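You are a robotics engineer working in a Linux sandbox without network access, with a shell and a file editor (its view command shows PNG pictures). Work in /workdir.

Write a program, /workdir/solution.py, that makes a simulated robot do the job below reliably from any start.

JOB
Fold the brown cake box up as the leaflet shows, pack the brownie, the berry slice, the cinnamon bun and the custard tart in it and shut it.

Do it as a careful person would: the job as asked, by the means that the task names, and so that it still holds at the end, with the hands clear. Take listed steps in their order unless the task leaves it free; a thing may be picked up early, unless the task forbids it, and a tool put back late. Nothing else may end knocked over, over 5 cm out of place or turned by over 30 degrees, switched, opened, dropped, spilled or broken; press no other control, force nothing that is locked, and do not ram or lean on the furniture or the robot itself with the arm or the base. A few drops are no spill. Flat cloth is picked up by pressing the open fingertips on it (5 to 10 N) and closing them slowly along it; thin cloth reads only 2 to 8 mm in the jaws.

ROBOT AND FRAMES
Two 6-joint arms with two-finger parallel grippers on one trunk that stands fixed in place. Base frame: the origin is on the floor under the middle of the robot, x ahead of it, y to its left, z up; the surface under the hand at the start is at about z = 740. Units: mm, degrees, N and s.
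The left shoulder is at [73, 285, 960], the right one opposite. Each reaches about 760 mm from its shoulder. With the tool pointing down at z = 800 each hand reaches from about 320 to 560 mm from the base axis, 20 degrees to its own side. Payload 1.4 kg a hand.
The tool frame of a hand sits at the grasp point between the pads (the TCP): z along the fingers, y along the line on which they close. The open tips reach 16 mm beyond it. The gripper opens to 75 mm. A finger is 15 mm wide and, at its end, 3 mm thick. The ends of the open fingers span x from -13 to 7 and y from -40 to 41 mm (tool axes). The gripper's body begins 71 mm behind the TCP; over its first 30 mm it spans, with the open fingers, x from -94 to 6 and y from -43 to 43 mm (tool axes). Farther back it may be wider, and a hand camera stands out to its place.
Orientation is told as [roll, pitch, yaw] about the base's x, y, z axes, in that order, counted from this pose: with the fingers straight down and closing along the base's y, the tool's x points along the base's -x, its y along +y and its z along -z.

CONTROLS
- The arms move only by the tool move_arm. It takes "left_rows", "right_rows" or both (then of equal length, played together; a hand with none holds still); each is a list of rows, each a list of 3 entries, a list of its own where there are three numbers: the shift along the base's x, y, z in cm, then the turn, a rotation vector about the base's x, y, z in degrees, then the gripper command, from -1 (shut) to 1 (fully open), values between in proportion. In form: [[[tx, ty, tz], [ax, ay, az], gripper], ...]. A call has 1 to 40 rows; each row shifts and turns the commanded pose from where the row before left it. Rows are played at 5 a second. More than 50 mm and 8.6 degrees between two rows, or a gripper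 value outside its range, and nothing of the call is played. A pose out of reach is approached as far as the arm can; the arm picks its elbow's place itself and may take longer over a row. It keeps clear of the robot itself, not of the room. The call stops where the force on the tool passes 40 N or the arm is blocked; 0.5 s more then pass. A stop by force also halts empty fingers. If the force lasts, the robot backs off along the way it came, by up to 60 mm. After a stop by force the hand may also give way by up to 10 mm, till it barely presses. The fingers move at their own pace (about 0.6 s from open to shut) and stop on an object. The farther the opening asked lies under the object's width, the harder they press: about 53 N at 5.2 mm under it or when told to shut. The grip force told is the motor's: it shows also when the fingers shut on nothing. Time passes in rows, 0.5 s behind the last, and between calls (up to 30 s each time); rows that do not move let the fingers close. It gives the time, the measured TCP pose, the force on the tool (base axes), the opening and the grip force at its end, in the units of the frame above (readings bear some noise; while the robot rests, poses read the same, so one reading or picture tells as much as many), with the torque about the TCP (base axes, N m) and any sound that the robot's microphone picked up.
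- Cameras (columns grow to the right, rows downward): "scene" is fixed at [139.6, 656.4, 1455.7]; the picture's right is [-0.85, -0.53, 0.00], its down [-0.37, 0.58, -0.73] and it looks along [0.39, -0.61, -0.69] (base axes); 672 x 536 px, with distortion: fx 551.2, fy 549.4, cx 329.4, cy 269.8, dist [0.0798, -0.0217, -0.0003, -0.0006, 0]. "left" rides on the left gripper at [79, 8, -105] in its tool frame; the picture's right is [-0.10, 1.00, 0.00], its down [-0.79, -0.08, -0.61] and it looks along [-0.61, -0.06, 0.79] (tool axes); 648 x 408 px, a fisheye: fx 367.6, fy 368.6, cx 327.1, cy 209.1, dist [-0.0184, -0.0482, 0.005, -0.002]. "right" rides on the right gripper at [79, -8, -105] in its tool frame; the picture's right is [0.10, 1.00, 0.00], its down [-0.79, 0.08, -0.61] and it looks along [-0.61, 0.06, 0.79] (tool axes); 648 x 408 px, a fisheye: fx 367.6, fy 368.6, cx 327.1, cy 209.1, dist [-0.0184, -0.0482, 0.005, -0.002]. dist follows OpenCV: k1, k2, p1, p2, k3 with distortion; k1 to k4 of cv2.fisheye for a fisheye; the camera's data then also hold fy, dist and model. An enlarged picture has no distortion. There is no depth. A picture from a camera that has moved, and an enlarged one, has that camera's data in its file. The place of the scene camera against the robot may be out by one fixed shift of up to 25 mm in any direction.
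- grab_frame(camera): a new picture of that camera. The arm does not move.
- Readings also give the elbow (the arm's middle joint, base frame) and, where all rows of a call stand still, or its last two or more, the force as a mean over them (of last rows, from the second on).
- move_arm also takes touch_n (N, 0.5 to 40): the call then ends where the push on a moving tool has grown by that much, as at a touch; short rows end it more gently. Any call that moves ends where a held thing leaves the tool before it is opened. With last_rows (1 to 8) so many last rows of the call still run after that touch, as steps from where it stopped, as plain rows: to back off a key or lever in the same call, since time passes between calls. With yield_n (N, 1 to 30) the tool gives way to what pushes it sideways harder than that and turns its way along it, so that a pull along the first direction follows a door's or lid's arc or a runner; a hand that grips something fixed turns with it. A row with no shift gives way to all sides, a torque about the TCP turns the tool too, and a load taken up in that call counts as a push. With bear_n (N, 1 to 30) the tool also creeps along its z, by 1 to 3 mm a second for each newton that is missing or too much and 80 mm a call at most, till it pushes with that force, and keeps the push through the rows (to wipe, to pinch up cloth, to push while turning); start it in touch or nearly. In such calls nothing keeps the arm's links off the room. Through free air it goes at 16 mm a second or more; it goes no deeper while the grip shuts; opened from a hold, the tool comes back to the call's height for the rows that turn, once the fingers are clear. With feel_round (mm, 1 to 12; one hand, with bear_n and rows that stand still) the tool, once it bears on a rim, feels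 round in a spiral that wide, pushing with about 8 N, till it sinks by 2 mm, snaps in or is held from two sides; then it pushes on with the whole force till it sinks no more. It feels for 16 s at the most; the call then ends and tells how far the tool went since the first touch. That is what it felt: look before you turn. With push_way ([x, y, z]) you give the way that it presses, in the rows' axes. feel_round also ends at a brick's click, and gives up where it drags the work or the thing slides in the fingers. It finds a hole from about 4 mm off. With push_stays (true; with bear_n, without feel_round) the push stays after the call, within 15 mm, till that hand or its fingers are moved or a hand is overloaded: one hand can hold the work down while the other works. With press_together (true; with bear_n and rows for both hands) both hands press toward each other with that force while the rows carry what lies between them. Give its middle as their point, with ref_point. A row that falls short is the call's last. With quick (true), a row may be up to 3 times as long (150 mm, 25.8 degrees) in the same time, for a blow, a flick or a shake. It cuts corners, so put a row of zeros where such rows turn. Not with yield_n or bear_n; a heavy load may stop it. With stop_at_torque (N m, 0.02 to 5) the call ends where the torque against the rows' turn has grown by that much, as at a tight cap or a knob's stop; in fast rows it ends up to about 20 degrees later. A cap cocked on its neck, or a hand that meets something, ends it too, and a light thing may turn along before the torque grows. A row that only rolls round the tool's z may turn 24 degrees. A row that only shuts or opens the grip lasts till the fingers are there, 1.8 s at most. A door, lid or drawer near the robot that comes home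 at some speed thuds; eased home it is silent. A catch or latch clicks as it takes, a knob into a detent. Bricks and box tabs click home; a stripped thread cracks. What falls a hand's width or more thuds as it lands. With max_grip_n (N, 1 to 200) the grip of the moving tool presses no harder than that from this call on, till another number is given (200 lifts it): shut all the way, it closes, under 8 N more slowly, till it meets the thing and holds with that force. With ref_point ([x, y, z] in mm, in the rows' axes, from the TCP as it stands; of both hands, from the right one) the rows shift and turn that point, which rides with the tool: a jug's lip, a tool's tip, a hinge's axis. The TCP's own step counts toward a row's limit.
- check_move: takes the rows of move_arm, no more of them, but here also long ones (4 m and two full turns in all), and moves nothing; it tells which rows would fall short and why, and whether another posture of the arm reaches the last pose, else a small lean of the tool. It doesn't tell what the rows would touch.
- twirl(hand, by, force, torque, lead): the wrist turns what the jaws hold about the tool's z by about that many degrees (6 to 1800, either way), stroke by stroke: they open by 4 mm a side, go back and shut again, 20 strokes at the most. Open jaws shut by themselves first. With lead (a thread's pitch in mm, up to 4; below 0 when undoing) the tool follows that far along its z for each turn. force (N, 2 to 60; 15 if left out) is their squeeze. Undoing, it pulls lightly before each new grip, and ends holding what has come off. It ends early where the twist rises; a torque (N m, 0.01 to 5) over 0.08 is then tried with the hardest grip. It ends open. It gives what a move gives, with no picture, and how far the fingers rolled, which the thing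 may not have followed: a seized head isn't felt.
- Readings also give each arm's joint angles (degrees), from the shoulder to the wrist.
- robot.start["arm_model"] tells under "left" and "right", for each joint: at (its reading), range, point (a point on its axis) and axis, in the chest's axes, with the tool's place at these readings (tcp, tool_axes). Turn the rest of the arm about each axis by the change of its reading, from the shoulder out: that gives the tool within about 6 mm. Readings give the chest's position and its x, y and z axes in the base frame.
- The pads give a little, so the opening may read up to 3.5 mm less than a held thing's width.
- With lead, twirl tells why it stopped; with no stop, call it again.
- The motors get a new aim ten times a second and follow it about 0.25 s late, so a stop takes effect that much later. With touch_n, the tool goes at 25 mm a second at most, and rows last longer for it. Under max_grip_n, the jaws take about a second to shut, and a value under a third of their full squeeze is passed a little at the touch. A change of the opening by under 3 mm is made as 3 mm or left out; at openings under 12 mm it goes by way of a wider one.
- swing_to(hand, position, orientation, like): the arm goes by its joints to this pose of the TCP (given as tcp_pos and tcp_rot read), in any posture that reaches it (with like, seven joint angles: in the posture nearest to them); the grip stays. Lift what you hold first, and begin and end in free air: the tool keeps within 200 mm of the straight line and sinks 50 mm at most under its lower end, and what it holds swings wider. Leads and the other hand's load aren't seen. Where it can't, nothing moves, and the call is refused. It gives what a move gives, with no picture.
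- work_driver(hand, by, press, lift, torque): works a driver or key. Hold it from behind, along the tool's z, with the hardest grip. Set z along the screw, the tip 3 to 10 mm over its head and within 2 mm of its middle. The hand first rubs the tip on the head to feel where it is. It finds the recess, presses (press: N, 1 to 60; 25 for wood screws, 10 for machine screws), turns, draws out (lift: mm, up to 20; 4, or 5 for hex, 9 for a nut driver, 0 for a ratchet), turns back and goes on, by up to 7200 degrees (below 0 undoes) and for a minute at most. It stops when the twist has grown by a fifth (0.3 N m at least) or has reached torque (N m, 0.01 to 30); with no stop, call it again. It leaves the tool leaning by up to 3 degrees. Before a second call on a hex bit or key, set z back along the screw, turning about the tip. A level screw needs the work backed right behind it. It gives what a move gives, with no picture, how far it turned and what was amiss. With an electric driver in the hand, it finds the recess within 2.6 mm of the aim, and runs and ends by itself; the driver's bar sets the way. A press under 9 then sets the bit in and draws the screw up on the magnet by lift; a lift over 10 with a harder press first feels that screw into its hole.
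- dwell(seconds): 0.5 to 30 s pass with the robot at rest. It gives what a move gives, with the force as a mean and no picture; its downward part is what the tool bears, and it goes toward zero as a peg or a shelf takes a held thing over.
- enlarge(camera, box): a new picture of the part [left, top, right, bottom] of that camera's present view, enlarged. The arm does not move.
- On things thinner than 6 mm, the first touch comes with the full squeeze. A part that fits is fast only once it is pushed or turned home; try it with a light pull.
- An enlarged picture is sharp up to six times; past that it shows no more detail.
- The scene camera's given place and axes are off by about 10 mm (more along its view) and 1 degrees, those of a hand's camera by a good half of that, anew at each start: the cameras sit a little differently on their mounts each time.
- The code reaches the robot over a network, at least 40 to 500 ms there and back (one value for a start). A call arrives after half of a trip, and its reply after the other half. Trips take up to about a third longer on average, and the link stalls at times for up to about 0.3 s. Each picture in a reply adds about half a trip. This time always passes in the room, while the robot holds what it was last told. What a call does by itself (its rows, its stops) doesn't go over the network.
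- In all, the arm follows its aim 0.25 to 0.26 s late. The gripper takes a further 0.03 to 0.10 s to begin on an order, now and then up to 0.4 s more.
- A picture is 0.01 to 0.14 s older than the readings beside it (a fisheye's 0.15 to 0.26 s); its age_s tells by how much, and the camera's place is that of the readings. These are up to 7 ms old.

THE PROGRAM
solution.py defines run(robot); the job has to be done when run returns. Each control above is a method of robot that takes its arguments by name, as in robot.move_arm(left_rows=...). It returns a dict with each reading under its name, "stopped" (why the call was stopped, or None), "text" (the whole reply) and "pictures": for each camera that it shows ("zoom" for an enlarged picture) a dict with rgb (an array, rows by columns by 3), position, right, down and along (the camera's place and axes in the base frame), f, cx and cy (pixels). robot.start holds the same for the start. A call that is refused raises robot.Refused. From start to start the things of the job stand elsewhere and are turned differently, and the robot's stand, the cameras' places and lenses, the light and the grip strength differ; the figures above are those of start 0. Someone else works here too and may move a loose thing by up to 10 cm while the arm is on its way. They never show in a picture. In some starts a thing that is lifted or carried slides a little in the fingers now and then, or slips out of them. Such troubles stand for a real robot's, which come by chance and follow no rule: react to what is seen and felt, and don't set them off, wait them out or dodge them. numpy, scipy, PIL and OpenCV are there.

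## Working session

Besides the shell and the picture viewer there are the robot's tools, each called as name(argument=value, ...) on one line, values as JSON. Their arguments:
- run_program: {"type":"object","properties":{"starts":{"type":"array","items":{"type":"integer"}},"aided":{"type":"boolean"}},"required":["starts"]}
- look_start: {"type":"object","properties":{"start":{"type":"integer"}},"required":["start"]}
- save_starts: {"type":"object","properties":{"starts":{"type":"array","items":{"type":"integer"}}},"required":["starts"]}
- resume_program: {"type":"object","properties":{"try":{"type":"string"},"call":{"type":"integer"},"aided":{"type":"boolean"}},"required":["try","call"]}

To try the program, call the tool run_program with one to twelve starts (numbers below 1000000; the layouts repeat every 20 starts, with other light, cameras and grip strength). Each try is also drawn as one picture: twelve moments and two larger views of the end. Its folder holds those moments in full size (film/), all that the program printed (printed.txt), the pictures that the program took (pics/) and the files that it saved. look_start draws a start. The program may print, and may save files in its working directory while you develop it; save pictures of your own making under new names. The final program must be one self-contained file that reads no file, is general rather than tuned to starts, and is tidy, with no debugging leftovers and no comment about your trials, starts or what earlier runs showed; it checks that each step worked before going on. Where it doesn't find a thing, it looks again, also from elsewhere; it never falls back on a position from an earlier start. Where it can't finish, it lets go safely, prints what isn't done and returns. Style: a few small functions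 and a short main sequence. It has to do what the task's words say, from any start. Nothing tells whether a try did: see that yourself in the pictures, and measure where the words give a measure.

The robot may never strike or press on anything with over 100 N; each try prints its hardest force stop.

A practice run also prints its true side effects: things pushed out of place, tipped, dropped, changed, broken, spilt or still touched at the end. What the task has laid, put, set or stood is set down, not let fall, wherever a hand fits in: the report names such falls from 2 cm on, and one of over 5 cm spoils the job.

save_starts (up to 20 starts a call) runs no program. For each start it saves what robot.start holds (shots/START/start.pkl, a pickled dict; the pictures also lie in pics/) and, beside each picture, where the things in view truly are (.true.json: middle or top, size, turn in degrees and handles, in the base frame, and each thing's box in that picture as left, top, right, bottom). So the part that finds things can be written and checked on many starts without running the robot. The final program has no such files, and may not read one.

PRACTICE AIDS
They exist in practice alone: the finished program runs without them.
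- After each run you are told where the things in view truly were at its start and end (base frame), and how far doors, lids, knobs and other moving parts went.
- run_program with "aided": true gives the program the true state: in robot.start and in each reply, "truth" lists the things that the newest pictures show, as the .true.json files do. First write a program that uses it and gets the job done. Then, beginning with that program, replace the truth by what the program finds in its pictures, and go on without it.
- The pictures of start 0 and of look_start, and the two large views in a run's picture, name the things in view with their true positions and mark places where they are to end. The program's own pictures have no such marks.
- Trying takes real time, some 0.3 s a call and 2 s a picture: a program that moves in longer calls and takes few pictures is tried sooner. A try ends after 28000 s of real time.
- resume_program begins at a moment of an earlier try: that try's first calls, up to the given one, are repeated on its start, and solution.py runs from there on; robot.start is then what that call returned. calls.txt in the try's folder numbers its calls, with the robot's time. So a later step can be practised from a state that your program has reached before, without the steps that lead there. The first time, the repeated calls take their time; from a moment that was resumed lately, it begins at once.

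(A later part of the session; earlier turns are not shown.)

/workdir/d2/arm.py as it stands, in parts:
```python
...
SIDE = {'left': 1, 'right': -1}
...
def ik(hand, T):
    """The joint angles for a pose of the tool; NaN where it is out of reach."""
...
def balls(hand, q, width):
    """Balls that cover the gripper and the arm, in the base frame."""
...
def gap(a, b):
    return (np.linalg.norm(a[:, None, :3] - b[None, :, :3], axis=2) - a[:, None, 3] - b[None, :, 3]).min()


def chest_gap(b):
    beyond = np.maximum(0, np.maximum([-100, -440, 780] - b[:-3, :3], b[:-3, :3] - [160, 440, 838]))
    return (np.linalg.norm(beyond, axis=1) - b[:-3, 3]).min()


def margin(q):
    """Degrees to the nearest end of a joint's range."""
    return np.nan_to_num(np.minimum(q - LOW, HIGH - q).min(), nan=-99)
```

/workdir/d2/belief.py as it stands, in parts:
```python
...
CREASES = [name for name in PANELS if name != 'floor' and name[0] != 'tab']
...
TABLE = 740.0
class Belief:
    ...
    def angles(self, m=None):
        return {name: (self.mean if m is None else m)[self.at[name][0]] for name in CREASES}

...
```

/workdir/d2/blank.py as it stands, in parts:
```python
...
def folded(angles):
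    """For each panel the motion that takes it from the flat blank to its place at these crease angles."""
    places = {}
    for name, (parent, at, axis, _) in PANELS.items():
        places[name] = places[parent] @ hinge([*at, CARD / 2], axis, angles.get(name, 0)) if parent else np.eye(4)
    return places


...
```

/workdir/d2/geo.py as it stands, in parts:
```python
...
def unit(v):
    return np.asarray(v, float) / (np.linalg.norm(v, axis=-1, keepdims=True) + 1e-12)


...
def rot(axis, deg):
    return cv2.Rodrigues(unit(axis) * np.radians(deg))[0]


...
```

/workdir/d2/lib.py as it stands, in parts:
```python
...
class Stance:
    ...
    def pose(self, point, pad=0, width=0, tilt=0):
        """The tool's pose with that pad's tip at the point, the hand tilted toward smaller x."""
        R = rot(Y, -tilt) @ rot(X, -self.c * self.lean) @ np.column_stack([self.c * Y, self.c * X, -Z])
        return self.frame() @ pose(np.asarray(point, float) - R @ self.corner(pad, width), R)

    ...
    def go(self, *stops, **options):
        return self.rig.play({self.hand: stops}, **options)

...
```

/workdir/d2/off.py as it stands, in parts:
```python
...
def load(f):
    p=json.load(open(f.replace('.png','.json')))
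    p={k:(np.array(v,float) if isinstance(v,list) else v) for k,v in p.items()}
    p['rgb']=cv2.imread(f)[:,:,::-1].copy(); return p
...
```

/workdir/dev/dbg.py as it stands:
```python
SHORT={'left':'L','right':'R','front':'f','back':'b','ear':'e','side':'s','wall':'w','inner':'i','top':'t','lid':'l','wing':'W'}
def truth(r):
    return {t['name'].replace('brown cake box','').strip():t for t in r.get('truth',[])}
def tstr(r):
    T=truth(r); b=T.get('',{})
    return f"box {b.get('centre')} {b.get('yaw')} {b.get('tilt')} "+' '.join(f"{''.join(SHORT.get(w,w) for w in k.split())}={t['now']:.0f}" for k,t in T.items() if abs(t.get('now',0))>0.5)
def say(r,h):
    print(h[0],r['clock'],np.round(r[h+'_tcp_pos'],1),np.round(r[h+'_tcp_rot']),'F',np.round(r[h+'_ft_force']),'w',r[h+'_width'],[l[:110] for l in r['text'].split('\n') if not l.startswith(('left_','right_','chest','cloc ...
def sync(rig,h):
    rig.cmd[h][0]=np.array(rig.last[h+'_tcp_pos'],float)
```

```bash
cd /workdir && cat d2/dbg.py d2/e5.py d2/off.py; head -c 6000 runs/030_start30/printed.txt
```

```text
import pickle
np.set_printoptions(precision=1, suppress=True, linewidth=200)
LOG = []
TRUE = {}
NAMES = {'front wall': 'front', 'wall top': 'rim', 'inner wall': 'inner', 'back wall': 'back', 'lid': 'lid', 'lid flap': 'tuck'}
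for _n, _s in (('left', -1), ('right', 1)):
    NAMES.update({_n + ' side': ('side', _s), _n + ' front ear': ('ear', _s, -1), _n + ' back ear': ('ear', _s, 1), _n + ' lid wing': ('wing', _s)})
def short(k): return k if isinstance(k, str) else k[0] + ''.join('-+'[s > 0] for s in k[1:])
def take(r):
    for t in r.get('truth') or []:
        n = t['name'].replace('brown cake box', '').strip()
        TRUE[NAMES.get(n, n or 'box')] = t
def tang(k): return TRUE.get(k, {}).get('now', np.nan)
def tstr(r=None):
    if r: take(r)
    b = TRUE.get('box', {})
    return 'T[%s %s%s %s]' % (' '.join('%.0f' % v for v in b.get('centre', [])), b.get('yaw'), ' tilt%s' % b['tilt'] if b.get('tilt') else '', changed('T', {k: t['now'] for k, t in TRUE.items() if 'now' in t}))
SEEN = {}
def changed(kind, d):
    out = [(k, a) for k, a in d.items() if abs(a - SEEN.get((kind, k), 0)) > 2]
    SEEN.update({(kind, k): a for k, a in out})
    return ' '.join('%s=%.0f' % (short(k), a) for k, a in out)
def bstr(b, m=None):
    x = (b.mean if m is None else m)[b.at['box']]
    return 'B[%.0f %.0f %.1f %.1f %s]' % (*x[:3], x[5], changed('B', b.angles(m)))
def note(rig, ways):
    take(rig.last)
    odd = [l[:160] for l in rig.last['text'].split('\n') if not l.startswith(('left_', 'right_', 'chest', 'clock', 'stops so')) and 'joints allow' not in l]
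    if odd: print('  ! %.0f' % rig.last['clock'], odd)
    LOG.append({'r': {k: v for k, v in rig.last.items() if k != 'pictures'}, 'cmd': dict(rig.command)})
def noted(rig, name, pic, camera, mean, matched, sought):
    take(rig.last)
    im = pic['rgb'].copy()
    i, uv, n, outline = visible_edges(pic, rig.belief.places(mean, camera))
    for p, o in zip(uv, outline): cv2.circle(im, tuple((p * 8).astype(int).tolist()), 8, (0, 255, 255) if o else (255, 0, 0), -1, cv2.LINE_AA, 3)
    k = len(LOG); cv2.imwrite('v%03d_%s.jpg' % (k, name), im[:, :, ::-1])
    LOG.append({'r': {k: v for k, v in rig.last.items() if k != 'pictures'}, 'pic': {k: v for k, v in pic.items() if k not in ('grey', 'brown', 'clear')}, 'cam': name, 'mean': mean, 'cov': rig.belief.cov.copy(), 'mount': dict(rig.mount), 'told': rig.told, 'true': dict(TRUE)})
    if VERBOSE: print('  v%03d %s %d/%d' % (k, name, matched, sought), bstr(rig.belief, mean), tstr())
VERBOSE = True
def tips(rig, h):
    T = inv(rig.belief.box()) @ rig.tool(h); w = rig.width(h)
    return np.round(apply(T, [[0, -w / 2, 16], [0, w / 2, 16]]), 1)
def say(rig, h, what=''):
    r = rig.last
    print(what, '%.0fs' % r['clock'], h[0], *tips(rig, h), 'w%.1f/%.0fN' % (r[h + '_width'], r[h + '_gripper_force']), 'F', np.round(-np.array(r[h + '_ft_force']) @ rig.belief.box()[:3, :3]), tstr())
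class Counted:
    def __init__(s, robot, n): s.r, s.n, s.start, s.Refused = robot, n, robot.start, robot.Refused
    def __getattr__(s, k):
        def f(**kw):
            out = getattr(s.r, k)(**kw); s.n += 1; take(out); return out
        return f
def mark(rig, name):
    d = {k: v for k, v in rig.__dict__.items() if k not in ('robot', 'belief', 'last')}
    pickle.dump({'rig': d, 'belief': rig.belief.__dict__, 'last': {k: v for k, v in rig.last.items() if k != 'pictures'}, 'n': rig.robot.n, 'name': name, 'true': TRUE}, open('mark_%s.pkl' % name, 'wb'))
    print('== mark', name, 'call', rig.robot.n, '%.0fs' % rig.last['clock'], tstr())
STAGE = [None]
def stage(rig, name):
    """True if this stage is to be run."""
    if STAGE[0] in (None, name):
        STAGE[0] = None; mark(rig, name); return True
    return False
def run(robot):
    take(robot.start)
    if 'RESUME' in globals():
        import base64, zlib
        d = pickle.loads(zlib.decompress(base64.b64decode(RESUME)))
        rig = Rig.__new__(Rig); rig.__dict__.update(d['rig']); rig.belief = Belief(); rig.belief.__dict__.update(d['belief'])
        rig.last, rig.robot, STAGE[0] = d['last'], Counted(robot, d['n']), d['name']; TRUE.update(d['true'])
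    else: rig = Rig(Counted(robot, 0))
    try: trial(rig)
    finally: pickle.dump(LOG, open('log.pkl', 'wb'))


def trial(rig):
    global VERBOSE
    VERBOSE = False
    if stage(rig, 'a'):
        rig.look('left', span=250); rig.look('scene', shifted=0)
        park(rig, 'right')
        for s in (1, -1): fold_flap(rig, ('side', s), ['left'], (0, 40, -40), 51.2, 60); print(bstr(rig.belief), tstr())
    if stage(rig, 'b'):
        for s in (1, -1): fold_flap(rig, ('wing', s), ['left'], (245, 220, 270), 43.2, 85, True); print(bstr(rig.belief), tstr())
        fold_flap(rig, 'tuck', ['left'], (0, 30, -30), 42.7, 85, True); print(bstr(rig.belief), tstr())
    if stage(rig, 'c'): pass
import json,pickle,os,sys,time
_d='/workdir/d2'
for _f in os.environ.get('MODS','geo').split(): exec(open(f'{_d}/{_f}.py').read())
np.set_printoptions(precision=2,suppress=True,linewidth=170)
def load(f):
    p=json.load(open(f.replace('.png','.json')))
    p={k:(np.array(v,float) if isinstance(v,list) else v) for k,v in p.items()}
    p['rgb']=cv2.imread(f)[:,:,::-1].copy(); return p
def save(f,rgb): cv2.imwrite(f,np.ascontiguousarray(rgb[:,:,::-1]))
def start(i):
    s=pickle.load(open(f'/workdir/shots/{i}/start.pkl','rb')); th={}
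    for c in('scene','left','right'):
        for x in json.load(open(f'/workdir/shots/{i}/pics/000_{c}.true.json'))['things']: th[x['name'].replace('brown cake box','').strip()]=x
    return s,th
def sheet(ims,cols,f,scale=1):
    ims=[cv2.resize(i,None,fx=scale,fy=scale,interpolation=cv2.INTER_AREA) if scale!=1 else i for i in ims]
    h=max(i.shape[0] for i in ims);w=max(i.shape[1] for i in ims)
    W=np.full((h*((len(ims)+cols-1)//cols),w*cols,3),255,np.uint8)
    for k,i in enumerate(ims): W[k//cols*h:k//cols*h+i.shape[0],k%cols*w:k%cols*w+i.shape[1]]=i if i.ndim==3 else i[...,None]
    save(f,W)
def dots(im,uv,col=(0,255,255),r=1):
    for p in uv:
        if np.all(np.abs(p)<5000): cv2.circle(im,tuple((p*8).astype(int).tolist()),int(r*8),col,-1,cv2.LINE_AA,3)
    return im
def tool_of(r,h): return pose(r[h+'_tcp_pos'],Rotation.from_euler('xyz',r[h+'_tcp_rot'],degrees=True).as_matrix()@DOWN)
== mark a call 0 0s T[368 164 741 2.0 ]
stance left [86.5 40. ] 1 15 room 30
0.0 0.0 0.0 0.0 0.0 0.0 0.1 F3,-25 t-2.8 w67/12 sh0.9 a0 | 4(-18,66;-4,-23) 14(-19,66;-3,-25) 1(-18,46;2,-26) 1(-18,25;4,-25) 1(-16,0;6,-25) + 1(0) rest 1
0.0 0.0 0.0 0.0 0.0 0.0 0.0 F1,-23 t-2.9 w68/8 sh0.5 a1 | 4(-18,66;-2,-22) 14(-19,66;-2,-27) 4(-19,49;0,-26) 4(-16,20;4,-27) 4(-16,0;4,-23) + 4(0) rest 4
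0.0 0.0 0.2 0.3 0.5 F-0,-24 t-2.5 w69/9 sh0.7 a4 | 8(-22,69;-4,-24) 18(-24,68;-3,-25) 28(-24,66;-0,-26) 37(-18,58;-3,-17) 14(-18,16;-4,-9) 14(-26,0;-4,-12) + 14(0) rest 14
0.0 0.0 0.0 0.2 0.1 0.1 0.1 F3,-23 t-2.3 w66/10 sh0.8 a14 | 18(-20,66;-3,-22) 28(-21,65;-2,-22) 39(-19,60;-2,-23) 40(-11,46;-3,-16) 52(-17,46;-7,-14) 66(-20,46;-5,-14) + 70(36) rest 34
  ! 162 ['stopped in row 4 (left hand): the force on the tool passed its limit at 43 N (the readings are from after the stop); the commanded pose is now the measured one']
0.0 0.0 0.0 0.0 0.0 0.0 0.0 F3,-24 t-2.8 w9/13 sh1.0 a83 | 86(-8,8;-3,-19) 97(-9,8;-2,-25) 106(-10,8;1,-26) 113(-7,2;1,-24) 122(-9,4;2,-29) 129(2,5;0,-5) + 130(4) rest 73
B[349 164 740.1 2.6 side+=73] T[352 168 742 2.0 side+=73]
stance left [-86.5 -40. ] -1 15 room 14
  ! 177 ['stopped in row 1 (left hand): the force on the tool passed its limit at 56 N (the readings are from after the stop); the commanded pose is now the measured one']
  ! 180 ["left hand out of reach, approached as far as the arm can: row 1 (row 1: the arm would meet the robot's body; short by 4.0 mm and 0.0 degrees)"]
  ! 203 ['the left forearm leant on something, up to 8 N']
1.0 1.0 1.0 1.0 1.0 1.0 1.0 F-5,-33 t0.4 w62/15 sh1.0 a1 | 5(-7,61;-6,-32) 13(-8,61;-5,-28) 23(-10,60;-2,-28) 33(-10,58;-2,-21) 16(-4,48;-3,-13) 16(-6,14;-4,-10) + 16(0) rest 16
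  ! 212 ['stopped in row 1 (left hand): the force on the tool passed its limit at 45 N (the readings are from after the stop); the commanded pose is now the measured one']
  ! 214 ['stopped in row 1 (left hand): the force on the tool passed its limit at 51 N (the readings are from after the stop); the commanded pose is now the measured one']
  ! 224 ['stopped in row 2 (left hand): the force on the tool passed its limit at 42 N (the readings are from after the stop); the commanded pose is now the measured one']
1.0 1.0 1.0 1.0 1.0 1.0 1.0 F-5,-28 t-1.2 w71/12 sh1.0 a16 | 20(-16,70;-7,-37) 22(-21,70;-2,-23) 41(-17,66;-2,-29) 54(-15,63;1,-33) 66(-8,51;5,-30) 74(-4,44;-4,-17) + 78(36) rest 40
  ! 241 ['stopped in row 3 (left hand): the force on the tool passed its limit at 45 N (the readings are from after the stop); the commanded pose is now the measured one']
  ! 242 ["left hand out of reach, approached as far as the arm can: row 3 (row 3: the arm would meet the robot's body; short by 5.0 mm and 1.0 degrees)"]
  ! 243 ["left hand out of reach, approached as far as the arm can: row 1 (row 1: the arm would meet the robot's body; short by 3.0 mm and 0.0 degrees)"]
  ! 261 ['the left forearm leant on something, up to 13 N']
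  ! 263 ['the left forearm leant on something, up to 13 N']
  ! 267 ['the left forearm leant on something, up to 9 N']
1.0 1.0 1.0 1.0 1.0 1.0 1.0 F-6,-27 t-2.7 w53/14 sh1.0 a40 | 45(-11,49;-4,-24) 78(-10,28;-0,-18) 104(-10,13;-2,-17) 113(-5,2;-4,-13) 123(-8,3;-7,-17) 133(-15,5;-12,-14) + 134(4) rest 75
B[359 175 741.0 4.7 side-=75] T[366 176 742 4.0 side-=75 side+=66]
== mark b call 173 268s T[366 176 742 4.0 ]
stance left [ 82.3 220. ] -1 15 room 30
  ! 301 ['stopped in row 3 (left hand): the force on the tool passed its limit at 50 N (the readings are from after the stop); the commanded pose is now the measured one']
0.0 0.0 0.0 0.0 0.0 0.0 0.0 F4,-25 t-5.9 w44/8 sh0.6 a0 | 2(-3,44;-4,-22) 11(-5,44;-2,-27) 18(-6,44;0,-27) 2(-4,20;5,-27) 2(10,13;3,-9) 2(-4,0;-5,-15) + 2(0) rest 2
  ! 316 ['stopped in row 1 (left hand): the force on the tool passed its limit at 44 N (the readings are from after the stop); the commanded pose is now the measured one']
  ! 318 ['stopped in row 1 (left hand): the force on the tool passed its limit at 42 N (the readings are from after the stop); the commanded pose is now the measured one']
0.0 0.0 0.0 0.0 0.0 0.0 0.0 F4,-29 t-5.2 w0/7 sh0.0 a0 | + 0(0) rest 0
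  ! 339 ['stopped in row 1 (left hand): the force on the tool passed its limit at 43 N (the readings are from after the stop); the commanded pose is now the measured one']
  ! 341 ['stopped in row 1 (left hand): the force on the tool passed its limit at 40 N (the readings are from after the stop); the commanded pose is now the measured one']
solution.py:673: RuntimeWarning: divide by zero encountered in scalar divide
  return np.clip(0.5 - self.c * (moment[0] + 16 * force[1]) / min(force[2], -5) / self.width(), 0, 1)
0.0 0.0 0.0 0.0 0.0 0.0 0.0 F3,-29 t-4.8 w0/42 sh0.0 a0 | + 0(0) rest 0
  ! 361 ['stopped in row 1 (left hand): the force on the tool passed its limit at 41 N (the readings are from after the stop); the commanded pose is now the measured one']
  ! 364 ['stopped in row 1 (left hand): the force on the tool passed its limit at 43 N (the readings are from after the stop); the commanded pose is now the measured one']
0.0 0.0 0.0 0.0 0.0 0.0 0.0 F5,-29 t-4.1 w0/8 sh1.0 a0 | + 0(0) rest 0
  ! 385 ['stopped in row 1 (left hand): the force on the tool passed its limit at 42 N (the readings are from after the stop); the commanded pose is now the measured one']
  ! 388 ['stopped in row 1 (left hand): the force on the tool passed its limit at 44 N (the readings are from after the stop); the commanded pose is now the measured one']
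0.0 0.0 0.0 0.0 0.0 0.0 0.0 F2,-15 t-2.9 w0/4 sh1.0 a0 | + 0(0) rest 0
  ! 420 ['stopped in row 2 (left hand): the force on the tool passed its limit at 41 N (the readings are from after the stop); the commanded pose is now the measured one']
0.0 0.0 0.0 0.0 0.0 0.0 0.0 F5,-37 t-4.8 w39/10 sh0.4 a-0 | 0(-7,28;0,-39) 2(-1,23;1,-17) 2(-8,0;4,-31) + 2(0) rest 2
B[398 200 740.4 -12.3 ] T[406 198 742 -13.0 ]
stance left [-82.3 220. ] -1 0 room -100
  ! 4
```

View /workdir/start0/pics/000_scene.png

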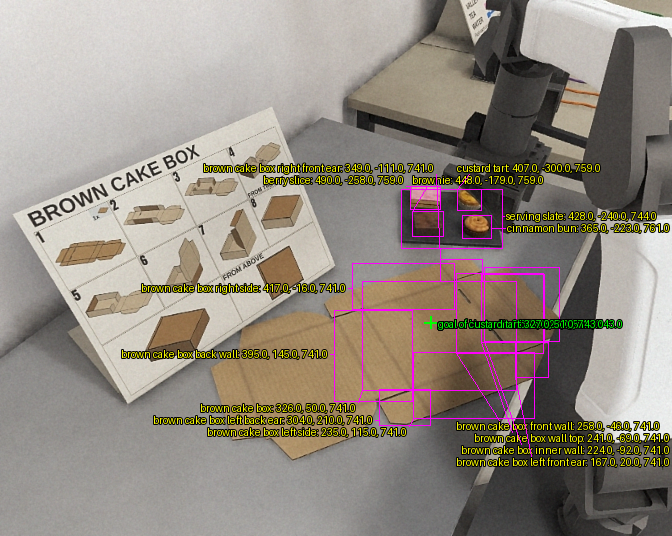

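```bash
cd /workdir && ls runs/ tmp/ dev/ && ls runs/030_start30 | head -50 && cat shots/0/pics/000_scene.true.json | python3 -c "
import json,sys
d=json.load(sys.stdin)
for t in d['things']: print(json.dumps(t)[:420])
print({k:v for k,v in d.items() if k!='things'})"
```

```text
dev/:
base.py
dbg.py
e1.py
e2.py
e3.py
e4.py
e5.py
e6.py
kin.py
mk.sh
model.py
mont.py
rig.py
util.py

runs/:
002_start0
003_start2
004_start1
005_start1
006_start3
007_start3
008_start3
009_start3
010_start8
011_start10
012_start1
012_start21
013_start23
013_start3
014_start23
015_start23
016_start23
017_start23
018_start23
019_start21
020_start21
021_start21
022_start21
023_start30
024_start30
025_start30
026_start21
027_start30
028_start30
029_start30
030_start30

tmp/:
a.png
all0.png
all1.png
b.png
f1.py
f2.py
fing.pkl
fing.py
fing2.py
fing3.py
fing4.py
fitout.py
flex.pkl
geo.py
kin0.py
leaf0.png
leaf1.png
maps.py
ortho.png
ortho.py
s1.py
t.py
t1.pkl
t1.py
t2.py
t3.py
t4.py
t5.py
v000_left.jpg
v001_scene.jpg
v002_left.jpg
v003_scene.jpg
v004_left.jpg
v005_scene.jpg
v006_left.jpg
v007_scene.jpg
v008_left.jpg
v009_scene.jpg
v010_left.jpg
v011_scene.jpg
v012_left.jpg
v013_scene.jpg
v014_left.jpg
v015_scene.jpg
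v016_left.jpg
v017_scene.jpg
v018_left.jpg
v019_scene.jpg
v020_left.jpg
v021_scene.jpg
v022_left.jpg
v023_scene.jpg
v024_left.jpg
v025_scene.jpg
v026_left.jpg
v027_scene.jpg
v028_left.jpg
v029_scene.jpg
v030_left.jpg
v031_scene.jpg
v032_left.jpg
v033_scene.jpg
v034_left.jpg
v035_scene.jpg
v036_left.jpg
v037_scene.jpg
v038_left.jpg
v039_scene.jpg
calls.txt
film
film.png
log.pkl
mark_a.pkl
mark_b.pkl
mark_c.pkl
pics
printed.txt
solution.py
v000_left.jpg
v001_scene.jpg
v005_left.jpg
v025_left.jpg
v045_left.jpg
v063_left.jpg
v087_left.jpg
v108_left.jpg
v112_left.jpg
v132_left.jpg
v152_left.jpg
v172_left.jpg
v175_left.jpg
v196_left.jpg
v210_left.jpg
v224_left.jpg
v238_left.jpg
v252_left.jpg
v269_left.jpg
v273_left.jpg
v287_left.jpg
v301_left.jpg
v315_left.jpg
v329_left.jpg
v343_left.jpg
v357_left.jpg
v360_left.jpg
v374_left.jpg
v388_left.jpg
v402_left.jpg
v416_left.jpg
v430_left.jpg
v444_left.jpg
{"name": "brown cake box", "centre": [326.0, 50.0, 741.0], "size": [173.0, 183.0, 3.0], "yaw": -36.0, "tilt": 0, "foot_top_z": [740.0, 743.0], "box": [362, 281, 516, 390]}
{"name": "brownie", "centre": [448.0, -179.0, 759.0], "size": [52.0, 52.0, 22.0], "yaw": -60.0, "tilt": 0, "foot_top_z": [748.0, 770.0], "box": [412, 211, 443, 236]}
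{"name": "brown cake box inside", "top": [327.0, 51.0, 743.0], "size": [146.0, 146.0], "yaw": -36.0}
{"name": "berry slice", "centre": [490.0, -258.0, 759.0], "size": [46.0, 58.0, 22.0], "yaw": -66.0, "tilt": 0, "foot_top_z": [748.0, 770.0], "box": [410, 186, 440, 209]}
{"name": "cinnamon bun", "centre": [365.0, -223.0, 761.0], "size": [54.0, 54.0, 27.0], "yaw": -43.0, "tilt": 0, "foot_top_z": [748.0, 775.0], "box": [462, 215, 491, 238]}
{"name": "custard tart", "centre": [407.0, -300.0, 759.0], "size": [54.0, 54.0, 22.0], "yaw": -63.0, "tilt": 0, "foot_top_z": [748.0, 770.0], "box": [457, 189, 481, 210]}
{"name": "brown cake box front wall", "centre": [258.0, -46.0, 741.0], "moves": "turns", "axis": [-0.81, 0.58, 0.0], "pivot": [273.0, -25.0, 741.0], "now": -0.0, "shut_open": [90.0, 0.0], "box": [456, 273, 543, 353]}
{"name": "brown cake box wall top", "centre": [241.0, -69.0, 741.0], "moves": "turns", "axis": [-0.81, 0.58, 0.0], "pivot": [243.0, -66.0, 741.0], "now": -0.0, "shut_open": [90.0, 0.0], "box": [481, 274, 544, 342]}
{"name": "brown cake box inner wall", "centre": [224.0, -92.0, 741.0], "handles": [[214.0, -106.0, 741.0]], "moves": "turns", "axis": [-0.81, 0.58, 0.0], "pivot": [239.0, -72.0, 741.0], "now": 0.0, "shut_open": [90.0, 0.0], "box": [484, 267, 559, 341]}
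{"name": "brown cake box left front ear", "centre": [167.0, 20.0, 741.0], "handles": [[162.0, -5.0, 741.0]], "moves": "turns", "axis": [-0.81, 0.58, 0.0], "pivot": [183.0, 44.0, 741.0], "now": -0.0, "shut_open": [90.0, 0.0], "box": [515, 342, 548, 377]}
{"name": "brown cake box left side", "centre": [235.0, 115.0, 741.0], "moves": "turns", "axis": [0.58, 0.81, 0.0], "pivot": [256.0, 100.0, 741.0], "now": 0.0, "shut_open": [90.0, 0.0], "box": [413, 352, 534, 418]}
{"name": "brown cake box right front ear", "centre": [349.0, -111.0, 741.0], "handles": [[332.0, -127.0, 741.0]], "moves": "turns", "axis": [-0.81, 0.58, 0.0], "pivot": [366.0, -88.0, 741.0], "now": -0.0, "shut_open": [90.0, 0.0], "box": [440, 259, 482, 281]}
{"name": "brown cake box right side", "centre": [417.0, -16.0, 741.0], "moves": "turns", "axis": [-0.58, -0.81, 0.0], "pivot": [397.0, -1.0, 741.0], "now": 0.0, "shut_open": [90.0, 0.0], "box": [352, 263, 454, 309]}
{"name": "serving slate", "centre": [428.0, -240.0, 744.0], "size": [170.0, 190.0, 8.0], "yaw": -63.0, "tilt": 0, "foot_top_z": [740.0, 748.0], "box": [401, 189, 502, 248]}
{"name": "brown cake box back wall", "centre": [395.0, 145.0, 741.0], "moves": "turns", "axis": [0.81, -0.58, 0.0], "pivot": [380.0, 124.0, 741.0], "now": -0.0, "shut_open": [90.0, 0.0], "box": [334, 310, 412, 401]}
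{"name": "brown cake box left back ear", "centre": [304.0, 210.0, 741.0], "handles": [[325.0, 222.0, 741.0]], "moves": "turns", "axis": [0.81, -0.58, 0.0], "pivot": [286.0, 187.0, 741.0], "now": 0.0, "shut_open": [90.0, 0.0], "box": [379, 389, 430, 425]}
{'time_s': 0.0}
```

View /workdir/tmp/leaf0.png

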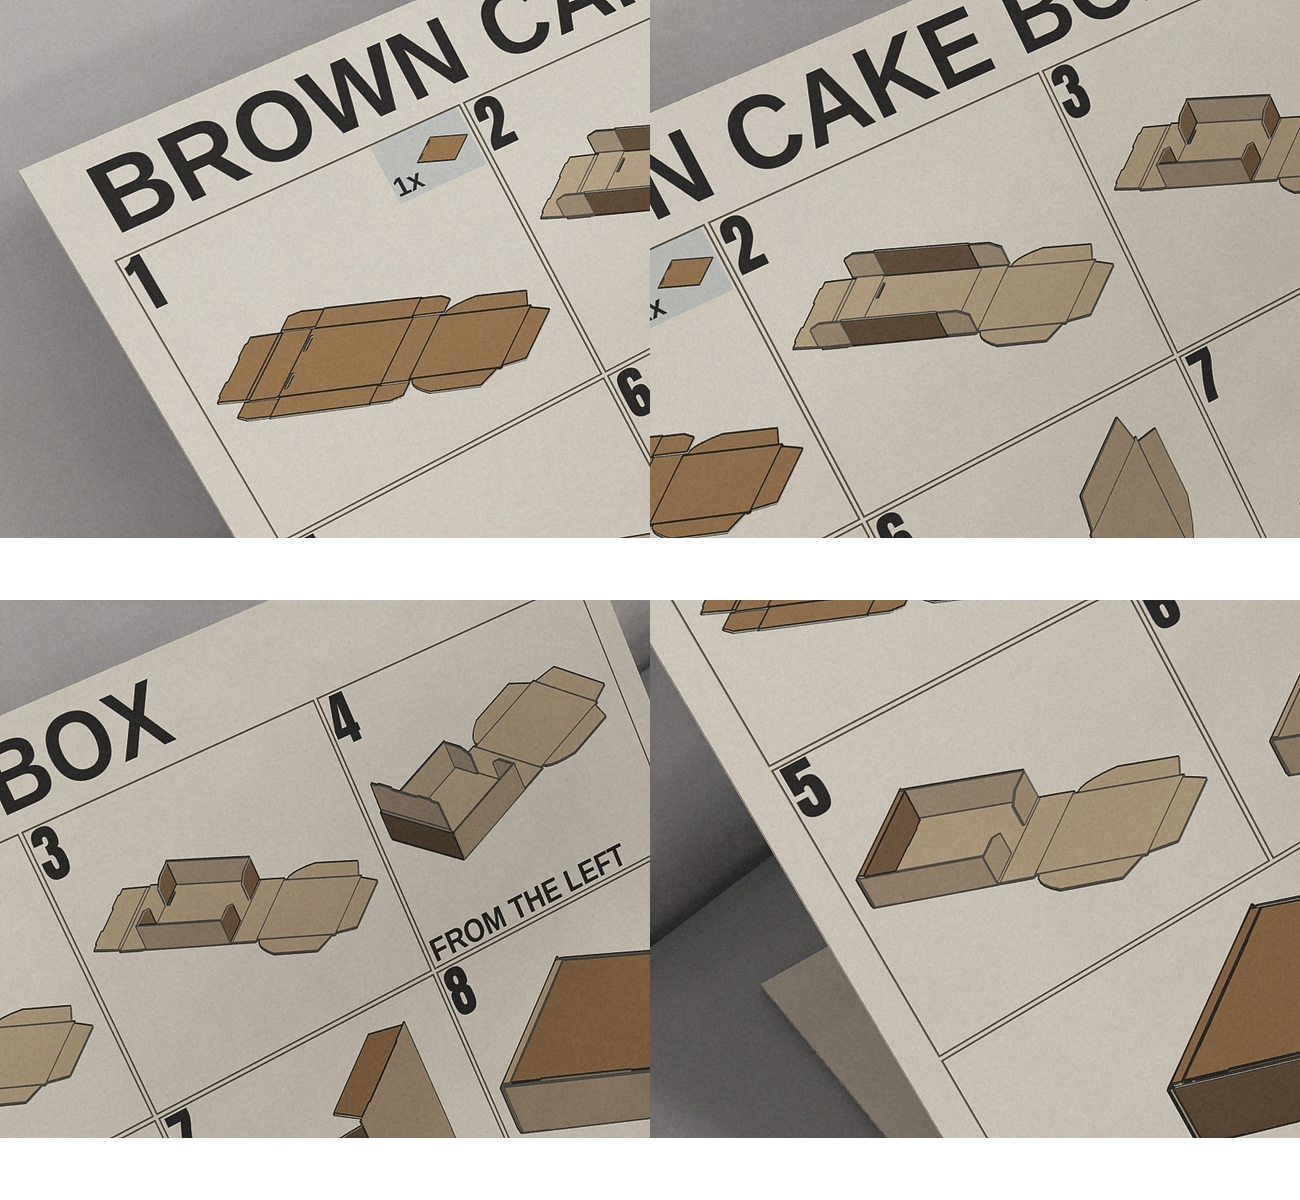

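View /workdir/runs/030_start30/film.png

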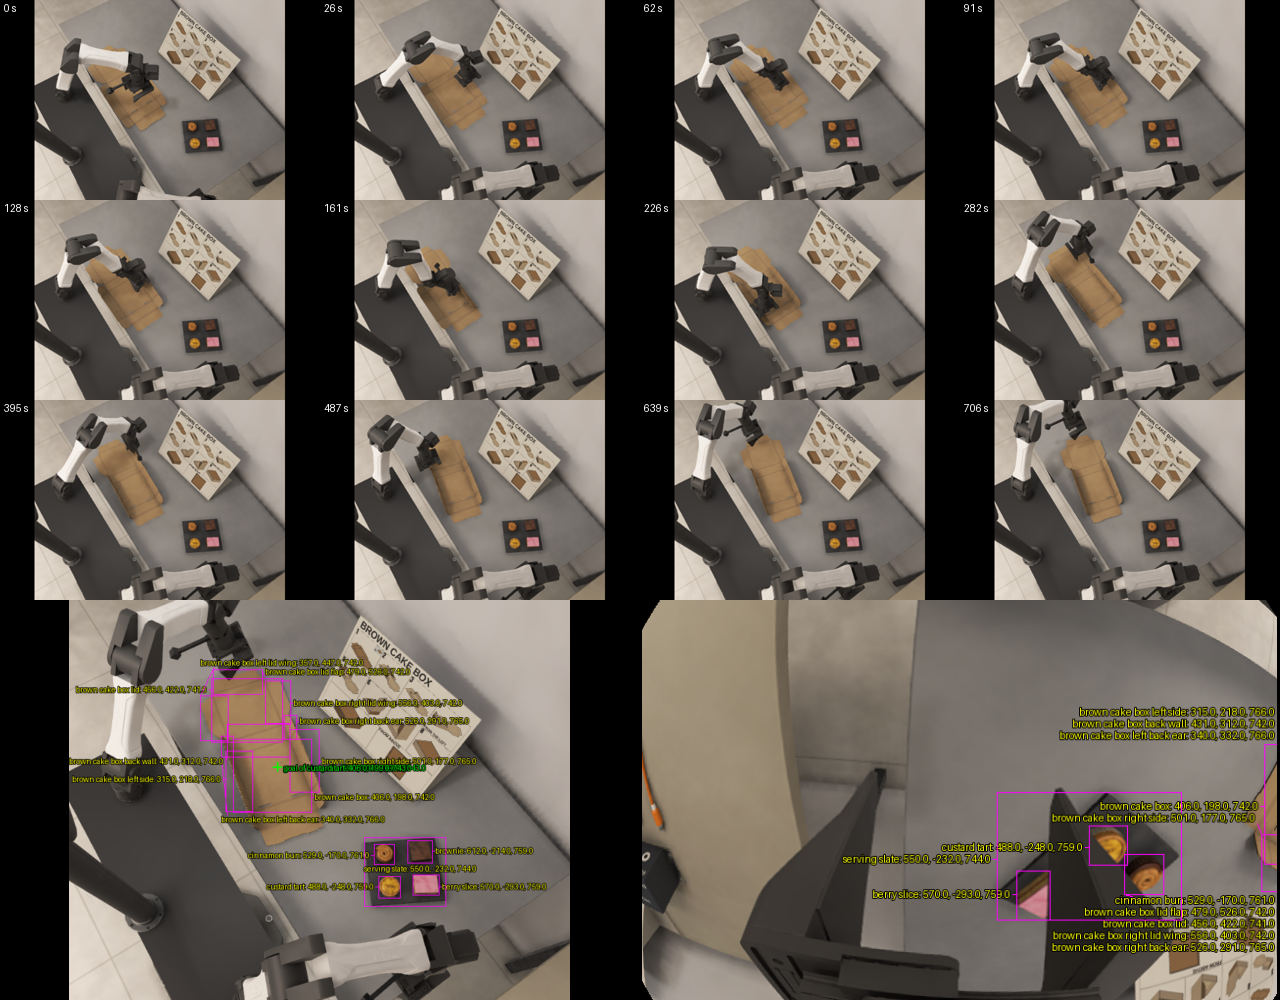

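```bash
cd /workdir && grep -n "bear_n\|touch_n\|push_stays\|yield_n" dev/*.py d2/*.py | cut -c1-220; grep -l "bear_n" runs/*/solution.py; cat d2/lib_old.py | sed -n 1,121p | grep -n "def \|class "
```

```text
dev/e2.py:19:    rig.go('left',B(155,V,-15)-off,touch_n=3,step=3)
dev/rig.py:21:        if odd and not ('touch_n' in kw and len(odd) == 1 and s.last['stopped']): print('  !', odd)
dev/rig.py:37:        s.call([h], **{h + '_rows': [[[0, 0, 0], [0, 0, 0], s.w[h] / 37.5 - 1]] * n}, bear_n=force, push_stays=True, push_way=[0, 0, -1])
runs/004_start1/solution.py
runs/005_start1/solution.py
runs/006_start3/solution.py
runs/007_start3/solution.py
runs/008_start3/solution.py
runs/009_start3/solution.py
runs/011_start10/solution.py
runs/012_start1/solution.py
runs/012_start21/solution.py
runs/013_start23/solution.py
runs/013_start3/solution.py
runs/014_start23/solution.py
runs/015_start23/solution.py
runs/016_start23/solution.py
runs/017_start23/solution.py
runs/018_start23/solution.py
3:def held(c, lean, tilt):
8:def placed(frame, R, point, at):
12:class Hand:
15:    def __init__(self, rig, name, frame, c, lean):
18:    def frame(self):
21:    def at(self, which, width):
24:    def pose(self, point, which=0, width=0, tilt=0):
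27:    def stop(self, point, which=0, width=0, tilt=0, force=(0, 0, 0), opening=None):
31:    def go(self, *stops, **options):
34:    def tip(self, which=0):
37:    def tell(self, what):
42:def side_frame(s):
46:def bite(h, y, angle):
54:def tilt(h, y, by):
59:def let_go(h, y):
63:def raise_side(rig, s):
85:def fold_ear(rig, s, t):
102:def leaning(heading, lean, camera):
107:def drag(rig, goal):
109:    def stop(name, B, dz, f):
```

```bash
cd /workdir && nproc && free -g | head -2 && sed -n '/def drag/,/^def [a-z]*(/p' d2/lib_old.py | head -50; cat tmp/t5.py
```

```text
2
               total        used        free      shared  buff/cache   available
Mem:               3           0           3           0           0           3
def drag(rig, goal):
    spots = {'left': np.array([76, 306, 3.0]), 'right': np.array([-74, -188, 3.0])}
    def stop(name, B, dz, f):
        p = apply(B, spots[name] + [0, 0, dz]); az = np.degrees(np.arctan2(p[1] - 300 * SIDE[name], p[0] - 60))
        R = leaning(az + 180, 15, az + 180)
        return rig.aim(name, pose(p - R @ TIP, R), np.array([0, 0, -f])), 0
    B = rig.belief.box()
    for name in spots: rig.swing(name, stop(name, B, 60, 0)[0], 0)
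    rig.play({name: [stop(name, B, 12, 0), stop(name, B, 0, 6)] for name in spots}, step=12)
    d = untwist(goal @ inv(B)); shift = goal[:3, 3] - B[:3, 3]
    way = [pose(B[:3, 3] + shift * f * [1, 1, 0], rot(Z, d[5] * f) @ B[:3, :3]) for f in np.linspace(0, 1, 11)[1:]]
    rig.play({name: [stop(name, W, 0, 6) for W in way] for name in spots}, step=20, wait=2)
    print('tips', [apply(inv(goal) @ rig.tool(n), TIP) for n in spots], [rig.last[n + '_ft_force'] for n in spots], tstr())
    rig.play({name: [(stop(name, goal, 80, 0)[0], 75)] for name in spots}, step=20)
    rig.belief.mean[rig.belief.at['box'][[0, 1, 5]]] = untwist(goal)[[0, 1, 5]]
import os; os.environ['MODS']='geo arm blank'
exec(open('d2/off.py').read())
ims=[]
xs=np.arange(860,60,-2.6); ys=np.arange(740,-480,-2.6)
G=np.stack(np.meshgrid(xs,ys,indexing='ij'),-1); G=np.concatenate([G,np.full(G.shape[:2]+(1,),740)],-1)
for i in range(20):
    s,th=start(i); pic=s['pictures']['scene']
    P=apply(inv(camera_pose(pic)),G); uv=project(pic,P)
    im=sample(pic['rgb'],uv); im[(uv<0).any(-1)|(uv[...,0]>671)|(uv[...,1]>535)]=0
    im=np.ascontiguousarray(im)
    px=lambda p:(int((740-p[1])/2.6),int((860-p[0])/2.6))
    for x in range(200,900,100): cv2.line(im,px((x,740)),px((x,700)),(255,255,0),1)
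    cv2.line(im,px((400,740)),px((400,-480)),(255,255,0),1); cv2.line(im,px((60,0)),px((860,0)),(255,255,0),1)
    b=th['']; B=pose(b['centre'],rot(Z,b['yaw']))
    for n,p in PANELS.items():
        cv2.polylines(im,[np.array([px(apply(B,[*q,0])) for q in p[3]])],True,(255,0,0),1)
    b=th.get('serving slate')
    if b:
        B=pose(b['centre'],rot(Z,b['yaw'])); cv2.polylines(im,[np.array([px(apply(B,[u*85,v*95,0])) for u,v in((1,1),(1,-1),(-1,-1),(-1,1))])],True,(0,255,0),1)
    cv2.putText(im,str(i),(5,20),0,.7,(255,255,255),2); ims.append(im)
sheet(ims,4,'tmp/a.png')
```

```bash
cd /workdir && python3 tmp/t5.py && python3 -c "
import cv2
im=cv2.imread('tmp/a.png'); print(im.shape); cv2.imwrite('tmp/b.png',cv2.resize(im,None,fx=0.8,fy=0.8,interpolation=cv2.INTER_AREA))"; head -c 1800 runs/016_start23/printed.txt
```

```text
(1540, 1880, 3)
trial 10 6 1 w 72 72.9 grip 6.6 [59.  11.   2.3] [130.8  -0.2  -3.3] -> t-1:5(6N) t2:8(5N) t5:0(0N) box [283.0, -35.0, 742.0] -13.0 0 
trial -10 -6 1 w 72 73.9 grip 11.5 [ 54.6 -12.3   0.9] [127.2   0.2  -4.3] -> t-1:5(11N) t2:9(10N) t5:0(0N) box [284.0, -36.0, 742.0] -13.0 0 
  ! ['right hand out of reach, approached as far as the arm can: row 2 (row 2: the arm would meet the other arm; short by 5.0 mm and 0.0 degrees)']
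trial 0 0 4 w 69 70.6 grip 9.9 [54.3 -1.3  2.3] [124.8  -1.1  -2.6] -> t-1:5(9N) t2:10(8N) t5:0(0N) box [282.0, -36.0, 742.0] -13.0 0 
trial 10 6 4 w 69 71.5 grip 12.4 [55.9  9.1  2.3] [126.3  -2.4  -2.9] -> t-1:5(11N) t2:9(10N) t5:0(0N) box [279.0, -36.0, 742.0] -14.0 0 
trial 10 6 1 w 72 73.8 grip 11.7 [53.5  9.4  2.8] [126.2  -2.3  -2.7] -> t16:0(0N) box [279.0, -36.0, 742.0] -14.0 0 
trial 20 10 1 w 72 74.1 grip 12.8 [62.2 22.8  2.6] [132.2  -1.   -2.8] -> t-1:4(13N) t2:9(11N) t5:0(0N) box [282.0, -37.0, 742.0] -14.0 0 
trial 10 0 1 w 72 74.1 grip 12.7 [55.8 12.8  2.5] [128.5   0.1  -3.2] -> t-1:5(12N) t2:3(0N) t5:0(0N) box [283.0, -37.0, 742.0] -14.0 0 
```

View /workdir/tmp/b.png

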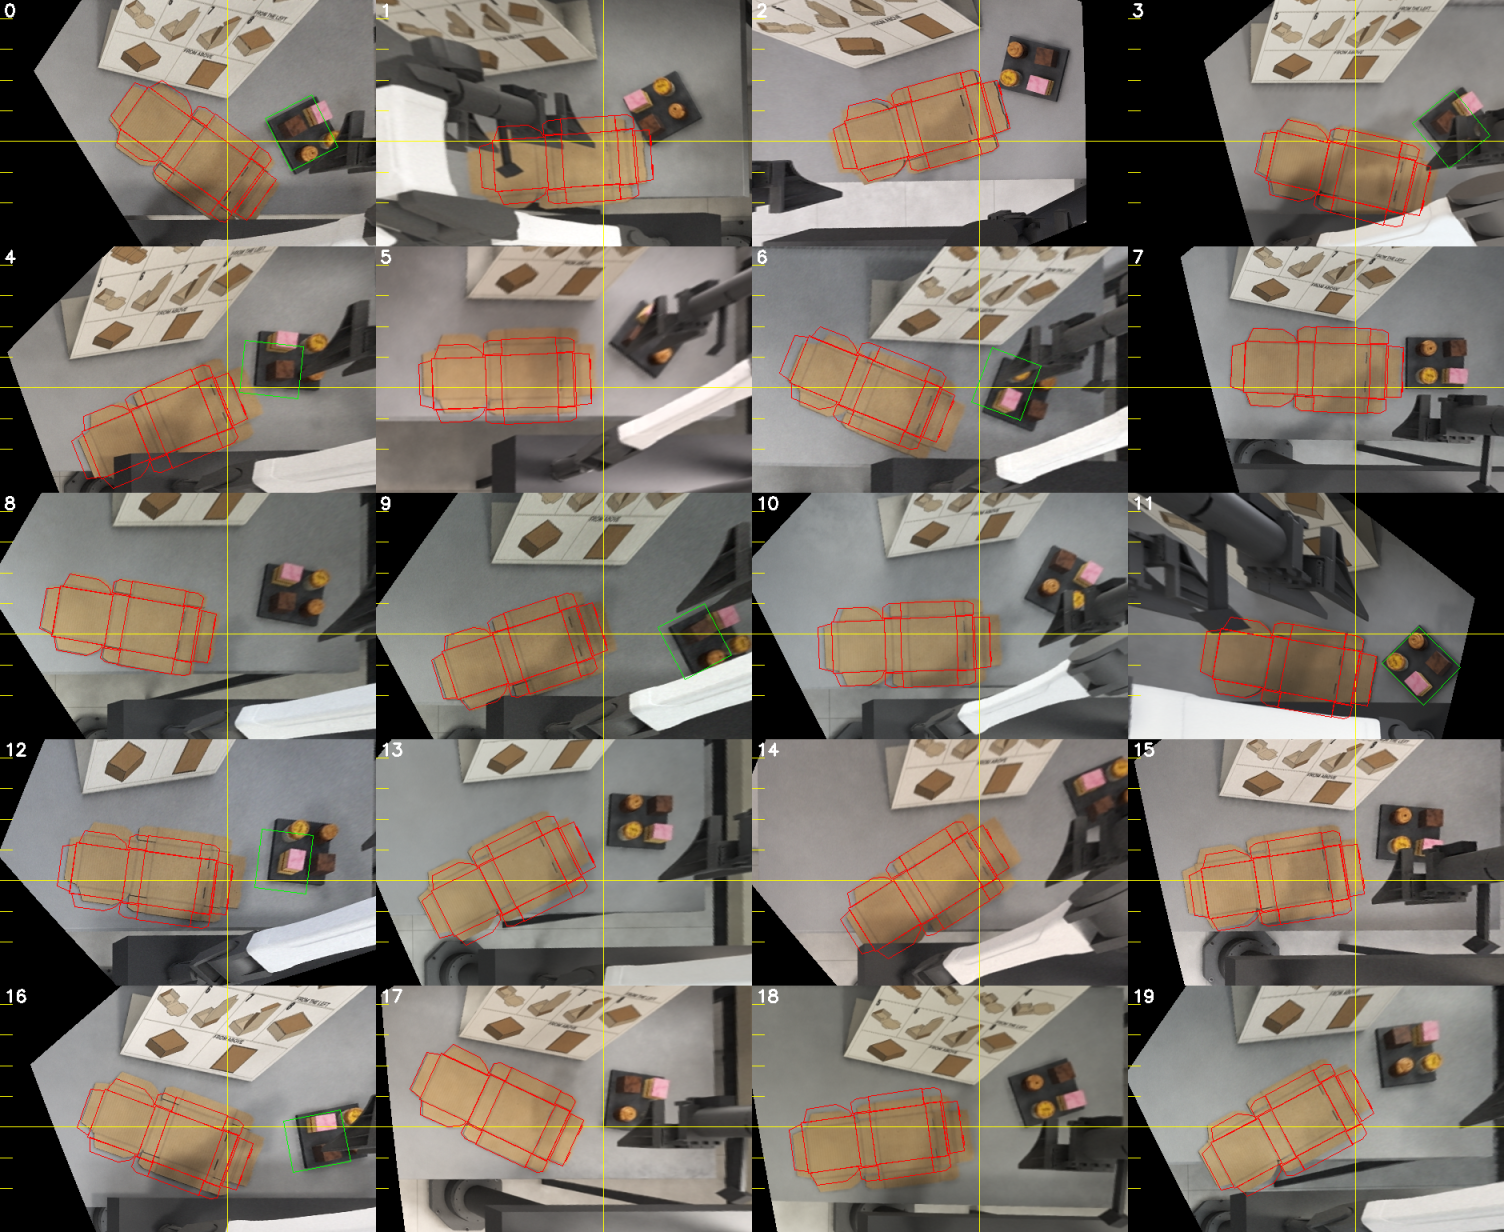

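```bash
cd /workdir && cat > d2/lib2.py <<'EOF'


# ---------------------------------------------------------------- tracks

def tool_pose(tips, way, camera):
    """The tool with the middle of its fingertips at a point, pointing this way, its camera toward that side."""
    z = unit(way)
    x = unit(camera - np.dot(camera, z) * z)
    return pose(np.asarray(tips, float) - 16 * z, np.column_stack([x, np.cross(z, x), z]))


def back(T, by):
    return T @ pose(-by * Z)


def room(hand, track, things):
    """The least room, in mm, that the arm has at these (pose, opening); a degree of a joint counts as 3."""
    least = np.inf
    for T, width in track:
        q = ik(hand, T)
        if margin(q) < 0:
            return -99 + margin(q)
        b = balls(hand, q, width)
        body = b[b[:, 3] > 12]
        least = min(least, 3 * margin(q), 2 * (q[2] - 30), chest_gap(b), gap(b, things), (body[:, 2] - body[:, 3]).min() - TABLE + 10)
    return least


def swept(hand, track, spare=35):
    return np.vstack([balls(hand, ik(hand, T), width) for T, width in track]) + [0, 0, 0, spare]


def roll_track(box, angles, name, grasp, most, rest):
    """Comes to a flap, pinches it, turns it about its crease and back to where it will rest, and lets go."""
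    def at(angle):
        return box @ folded({**angles, name: angle})[name] @ grasp

    start = angles[name]
    come = [(back(at(start), 70), 34), (at(start), 34)]
    turn = [(at(a), 0) for a in [*np.linspace(start, most, 13), most, *np.linspace(most, rest, 6)]]
    return come, turn, [(at(rest), 26), (back(at(rest), 70), 26)]


def ear_tracks(box, angles, s, t, most=140):
    for side in (80, angles['side', s], 88):
        for lean in (0, 15, -15, 30):
            for c in (-1, 1):
                grasp = tool_pose([s * 117, t * (120 + 4 * c), 1.5], rot(Z, s * t * lean) @ (-s * X), c * t * Y)
                yield (side, lean, c), roll_track(box, {**angles, ('side', s): side}, ('ear', s, t), grasp, most, 80)
EOF
cat > tmp/p1.py <<'EOF'
import os; os.environ['MODS']='geo arm blank eye belief rig lib2'
exec(open('d2/off.py').read())
ang={n:0 for n in CREASES}; ang['side',1]=ang['side',-1]=70
things=np.zeros((1,4))
t0=time.time()
for b in [(366,176,4),(340,200,0),(380,200,0),(420,200,0),(380,120,0),(380,260,0)]:
    B=pose([b[0],b[1],740],rot(Z,b[2])); print(b)
    for s in (1,-1):
        for t in (1,-1):
            out=''
            for hand in SIDE:
                r=[(room(hand,(c+tu[::3]+g),things),k) for k,(c,tu,g) in ear_tracks(B,ang,s,t)]
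                best=max(r,key=lambda x:x[0]); out+='  %s %4.0f %s n>20:%d'%(hand,best[0],best[1],sum(x[0]>20 for x in r))
            print('  ',s,t,out)
print(time.time()-t0)
EOF
python3 tmp/p1.py
```

```text
(366, 176, 4)
   1 1   left   83 (88, 15, 1) n>20:6  right -198 (80, 0, -1) n>20:0
   1 -1   left  -99 (88, -15, 1) n>20:0  right -100 (80, 30, -1) n>20:0
   -1 1   left   58 (88, 0, -1) n>20:6  right -134 (88, -15, 1) n>20:0
   -1 -1   left   67 (88, 0, -1) n>20:6  right -103 (88, -15, 1) n>20:0
(340, 200, 0)
   1 1   left   82 (88, 0, 1) n>20:7  right -198 (80, 0, -1) n>20:0
   1 -1   left   13 (80, 0, 1) n>20:0  right -102 (70, 30, -1) n>20:0
   -1 1   left   45 (88, 0, -1) n>20:6  right -143 (80, -15, 1) n>20:0
   -1 -1   left   45 (88, 0, -1) n>20:5  right -101 (70, -15, 1) n>20:0
(380, 200, 0)
   1 1   left   77 (88, 0, 1) n>20:5  right -198 (80, 0, -1) n>20:0
   1 -1   left   14 (88, 0, 1) n>20:0  right -102 (80, 30, -1) n>20:0
   -1 1   left   73 (88, 0, -1) n>20:9  right -140 (70, -15, 1) n>20:0
   -1 -1   left   73 (88, 0, -1) n>20:9  right -108 (70, -15, 1) n>20:0
(420, 200, 0)
   1 1   left   55 (88, 0, 1) n>20:3  right -198 (80, 0, -1) n>20:0
   1 -1   left   19 (88, 0, 1) n>20:0  right  -99 (80, 30, -1) n>20:0
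   -1 1   left   82 (88, 0, -1) n>20:11  right -136 (70, -15, 1) n>20:0
   -1 -1   left   82 (88, 0, -1) n>20:10  right -113 (70, 0, 1) n>20:0
(380, 120, 0)
   1 1   left   82 (88, 15, 1) n>20:6  right -198 (80, 0, -1) n>20:0
   1 -1   left  -99 (88, -15, 1) n>20:0  right  -99 (88, 15, -1) n>20:0
   -1 1   left   73 (88, 15, -1) n>20:9  right -104 (70, -15, -1) n>20:0
   -1 -1   left   73 (88, 0, -1) n>20:7  right -100 (88, 30, 1) n>20:0
(380, 260, 0)
   1 1   left   67 (88, 0, 1) n>20:3  right -198 (80, 0, -1) n>20:0
   1 -1   left   36 (88, 0, 1) n>20:1  right -108 (80, 30, -1) n>20:0
   -1 1   left   73 (88, 0, -1) n>20:9  right -198 (80, 0, -1) n>20:0
   -1 -1   left   73 (88, 0, -1) n>20:9  right -105 (70, 0, 1) n>20:0
7.267423629760742
```

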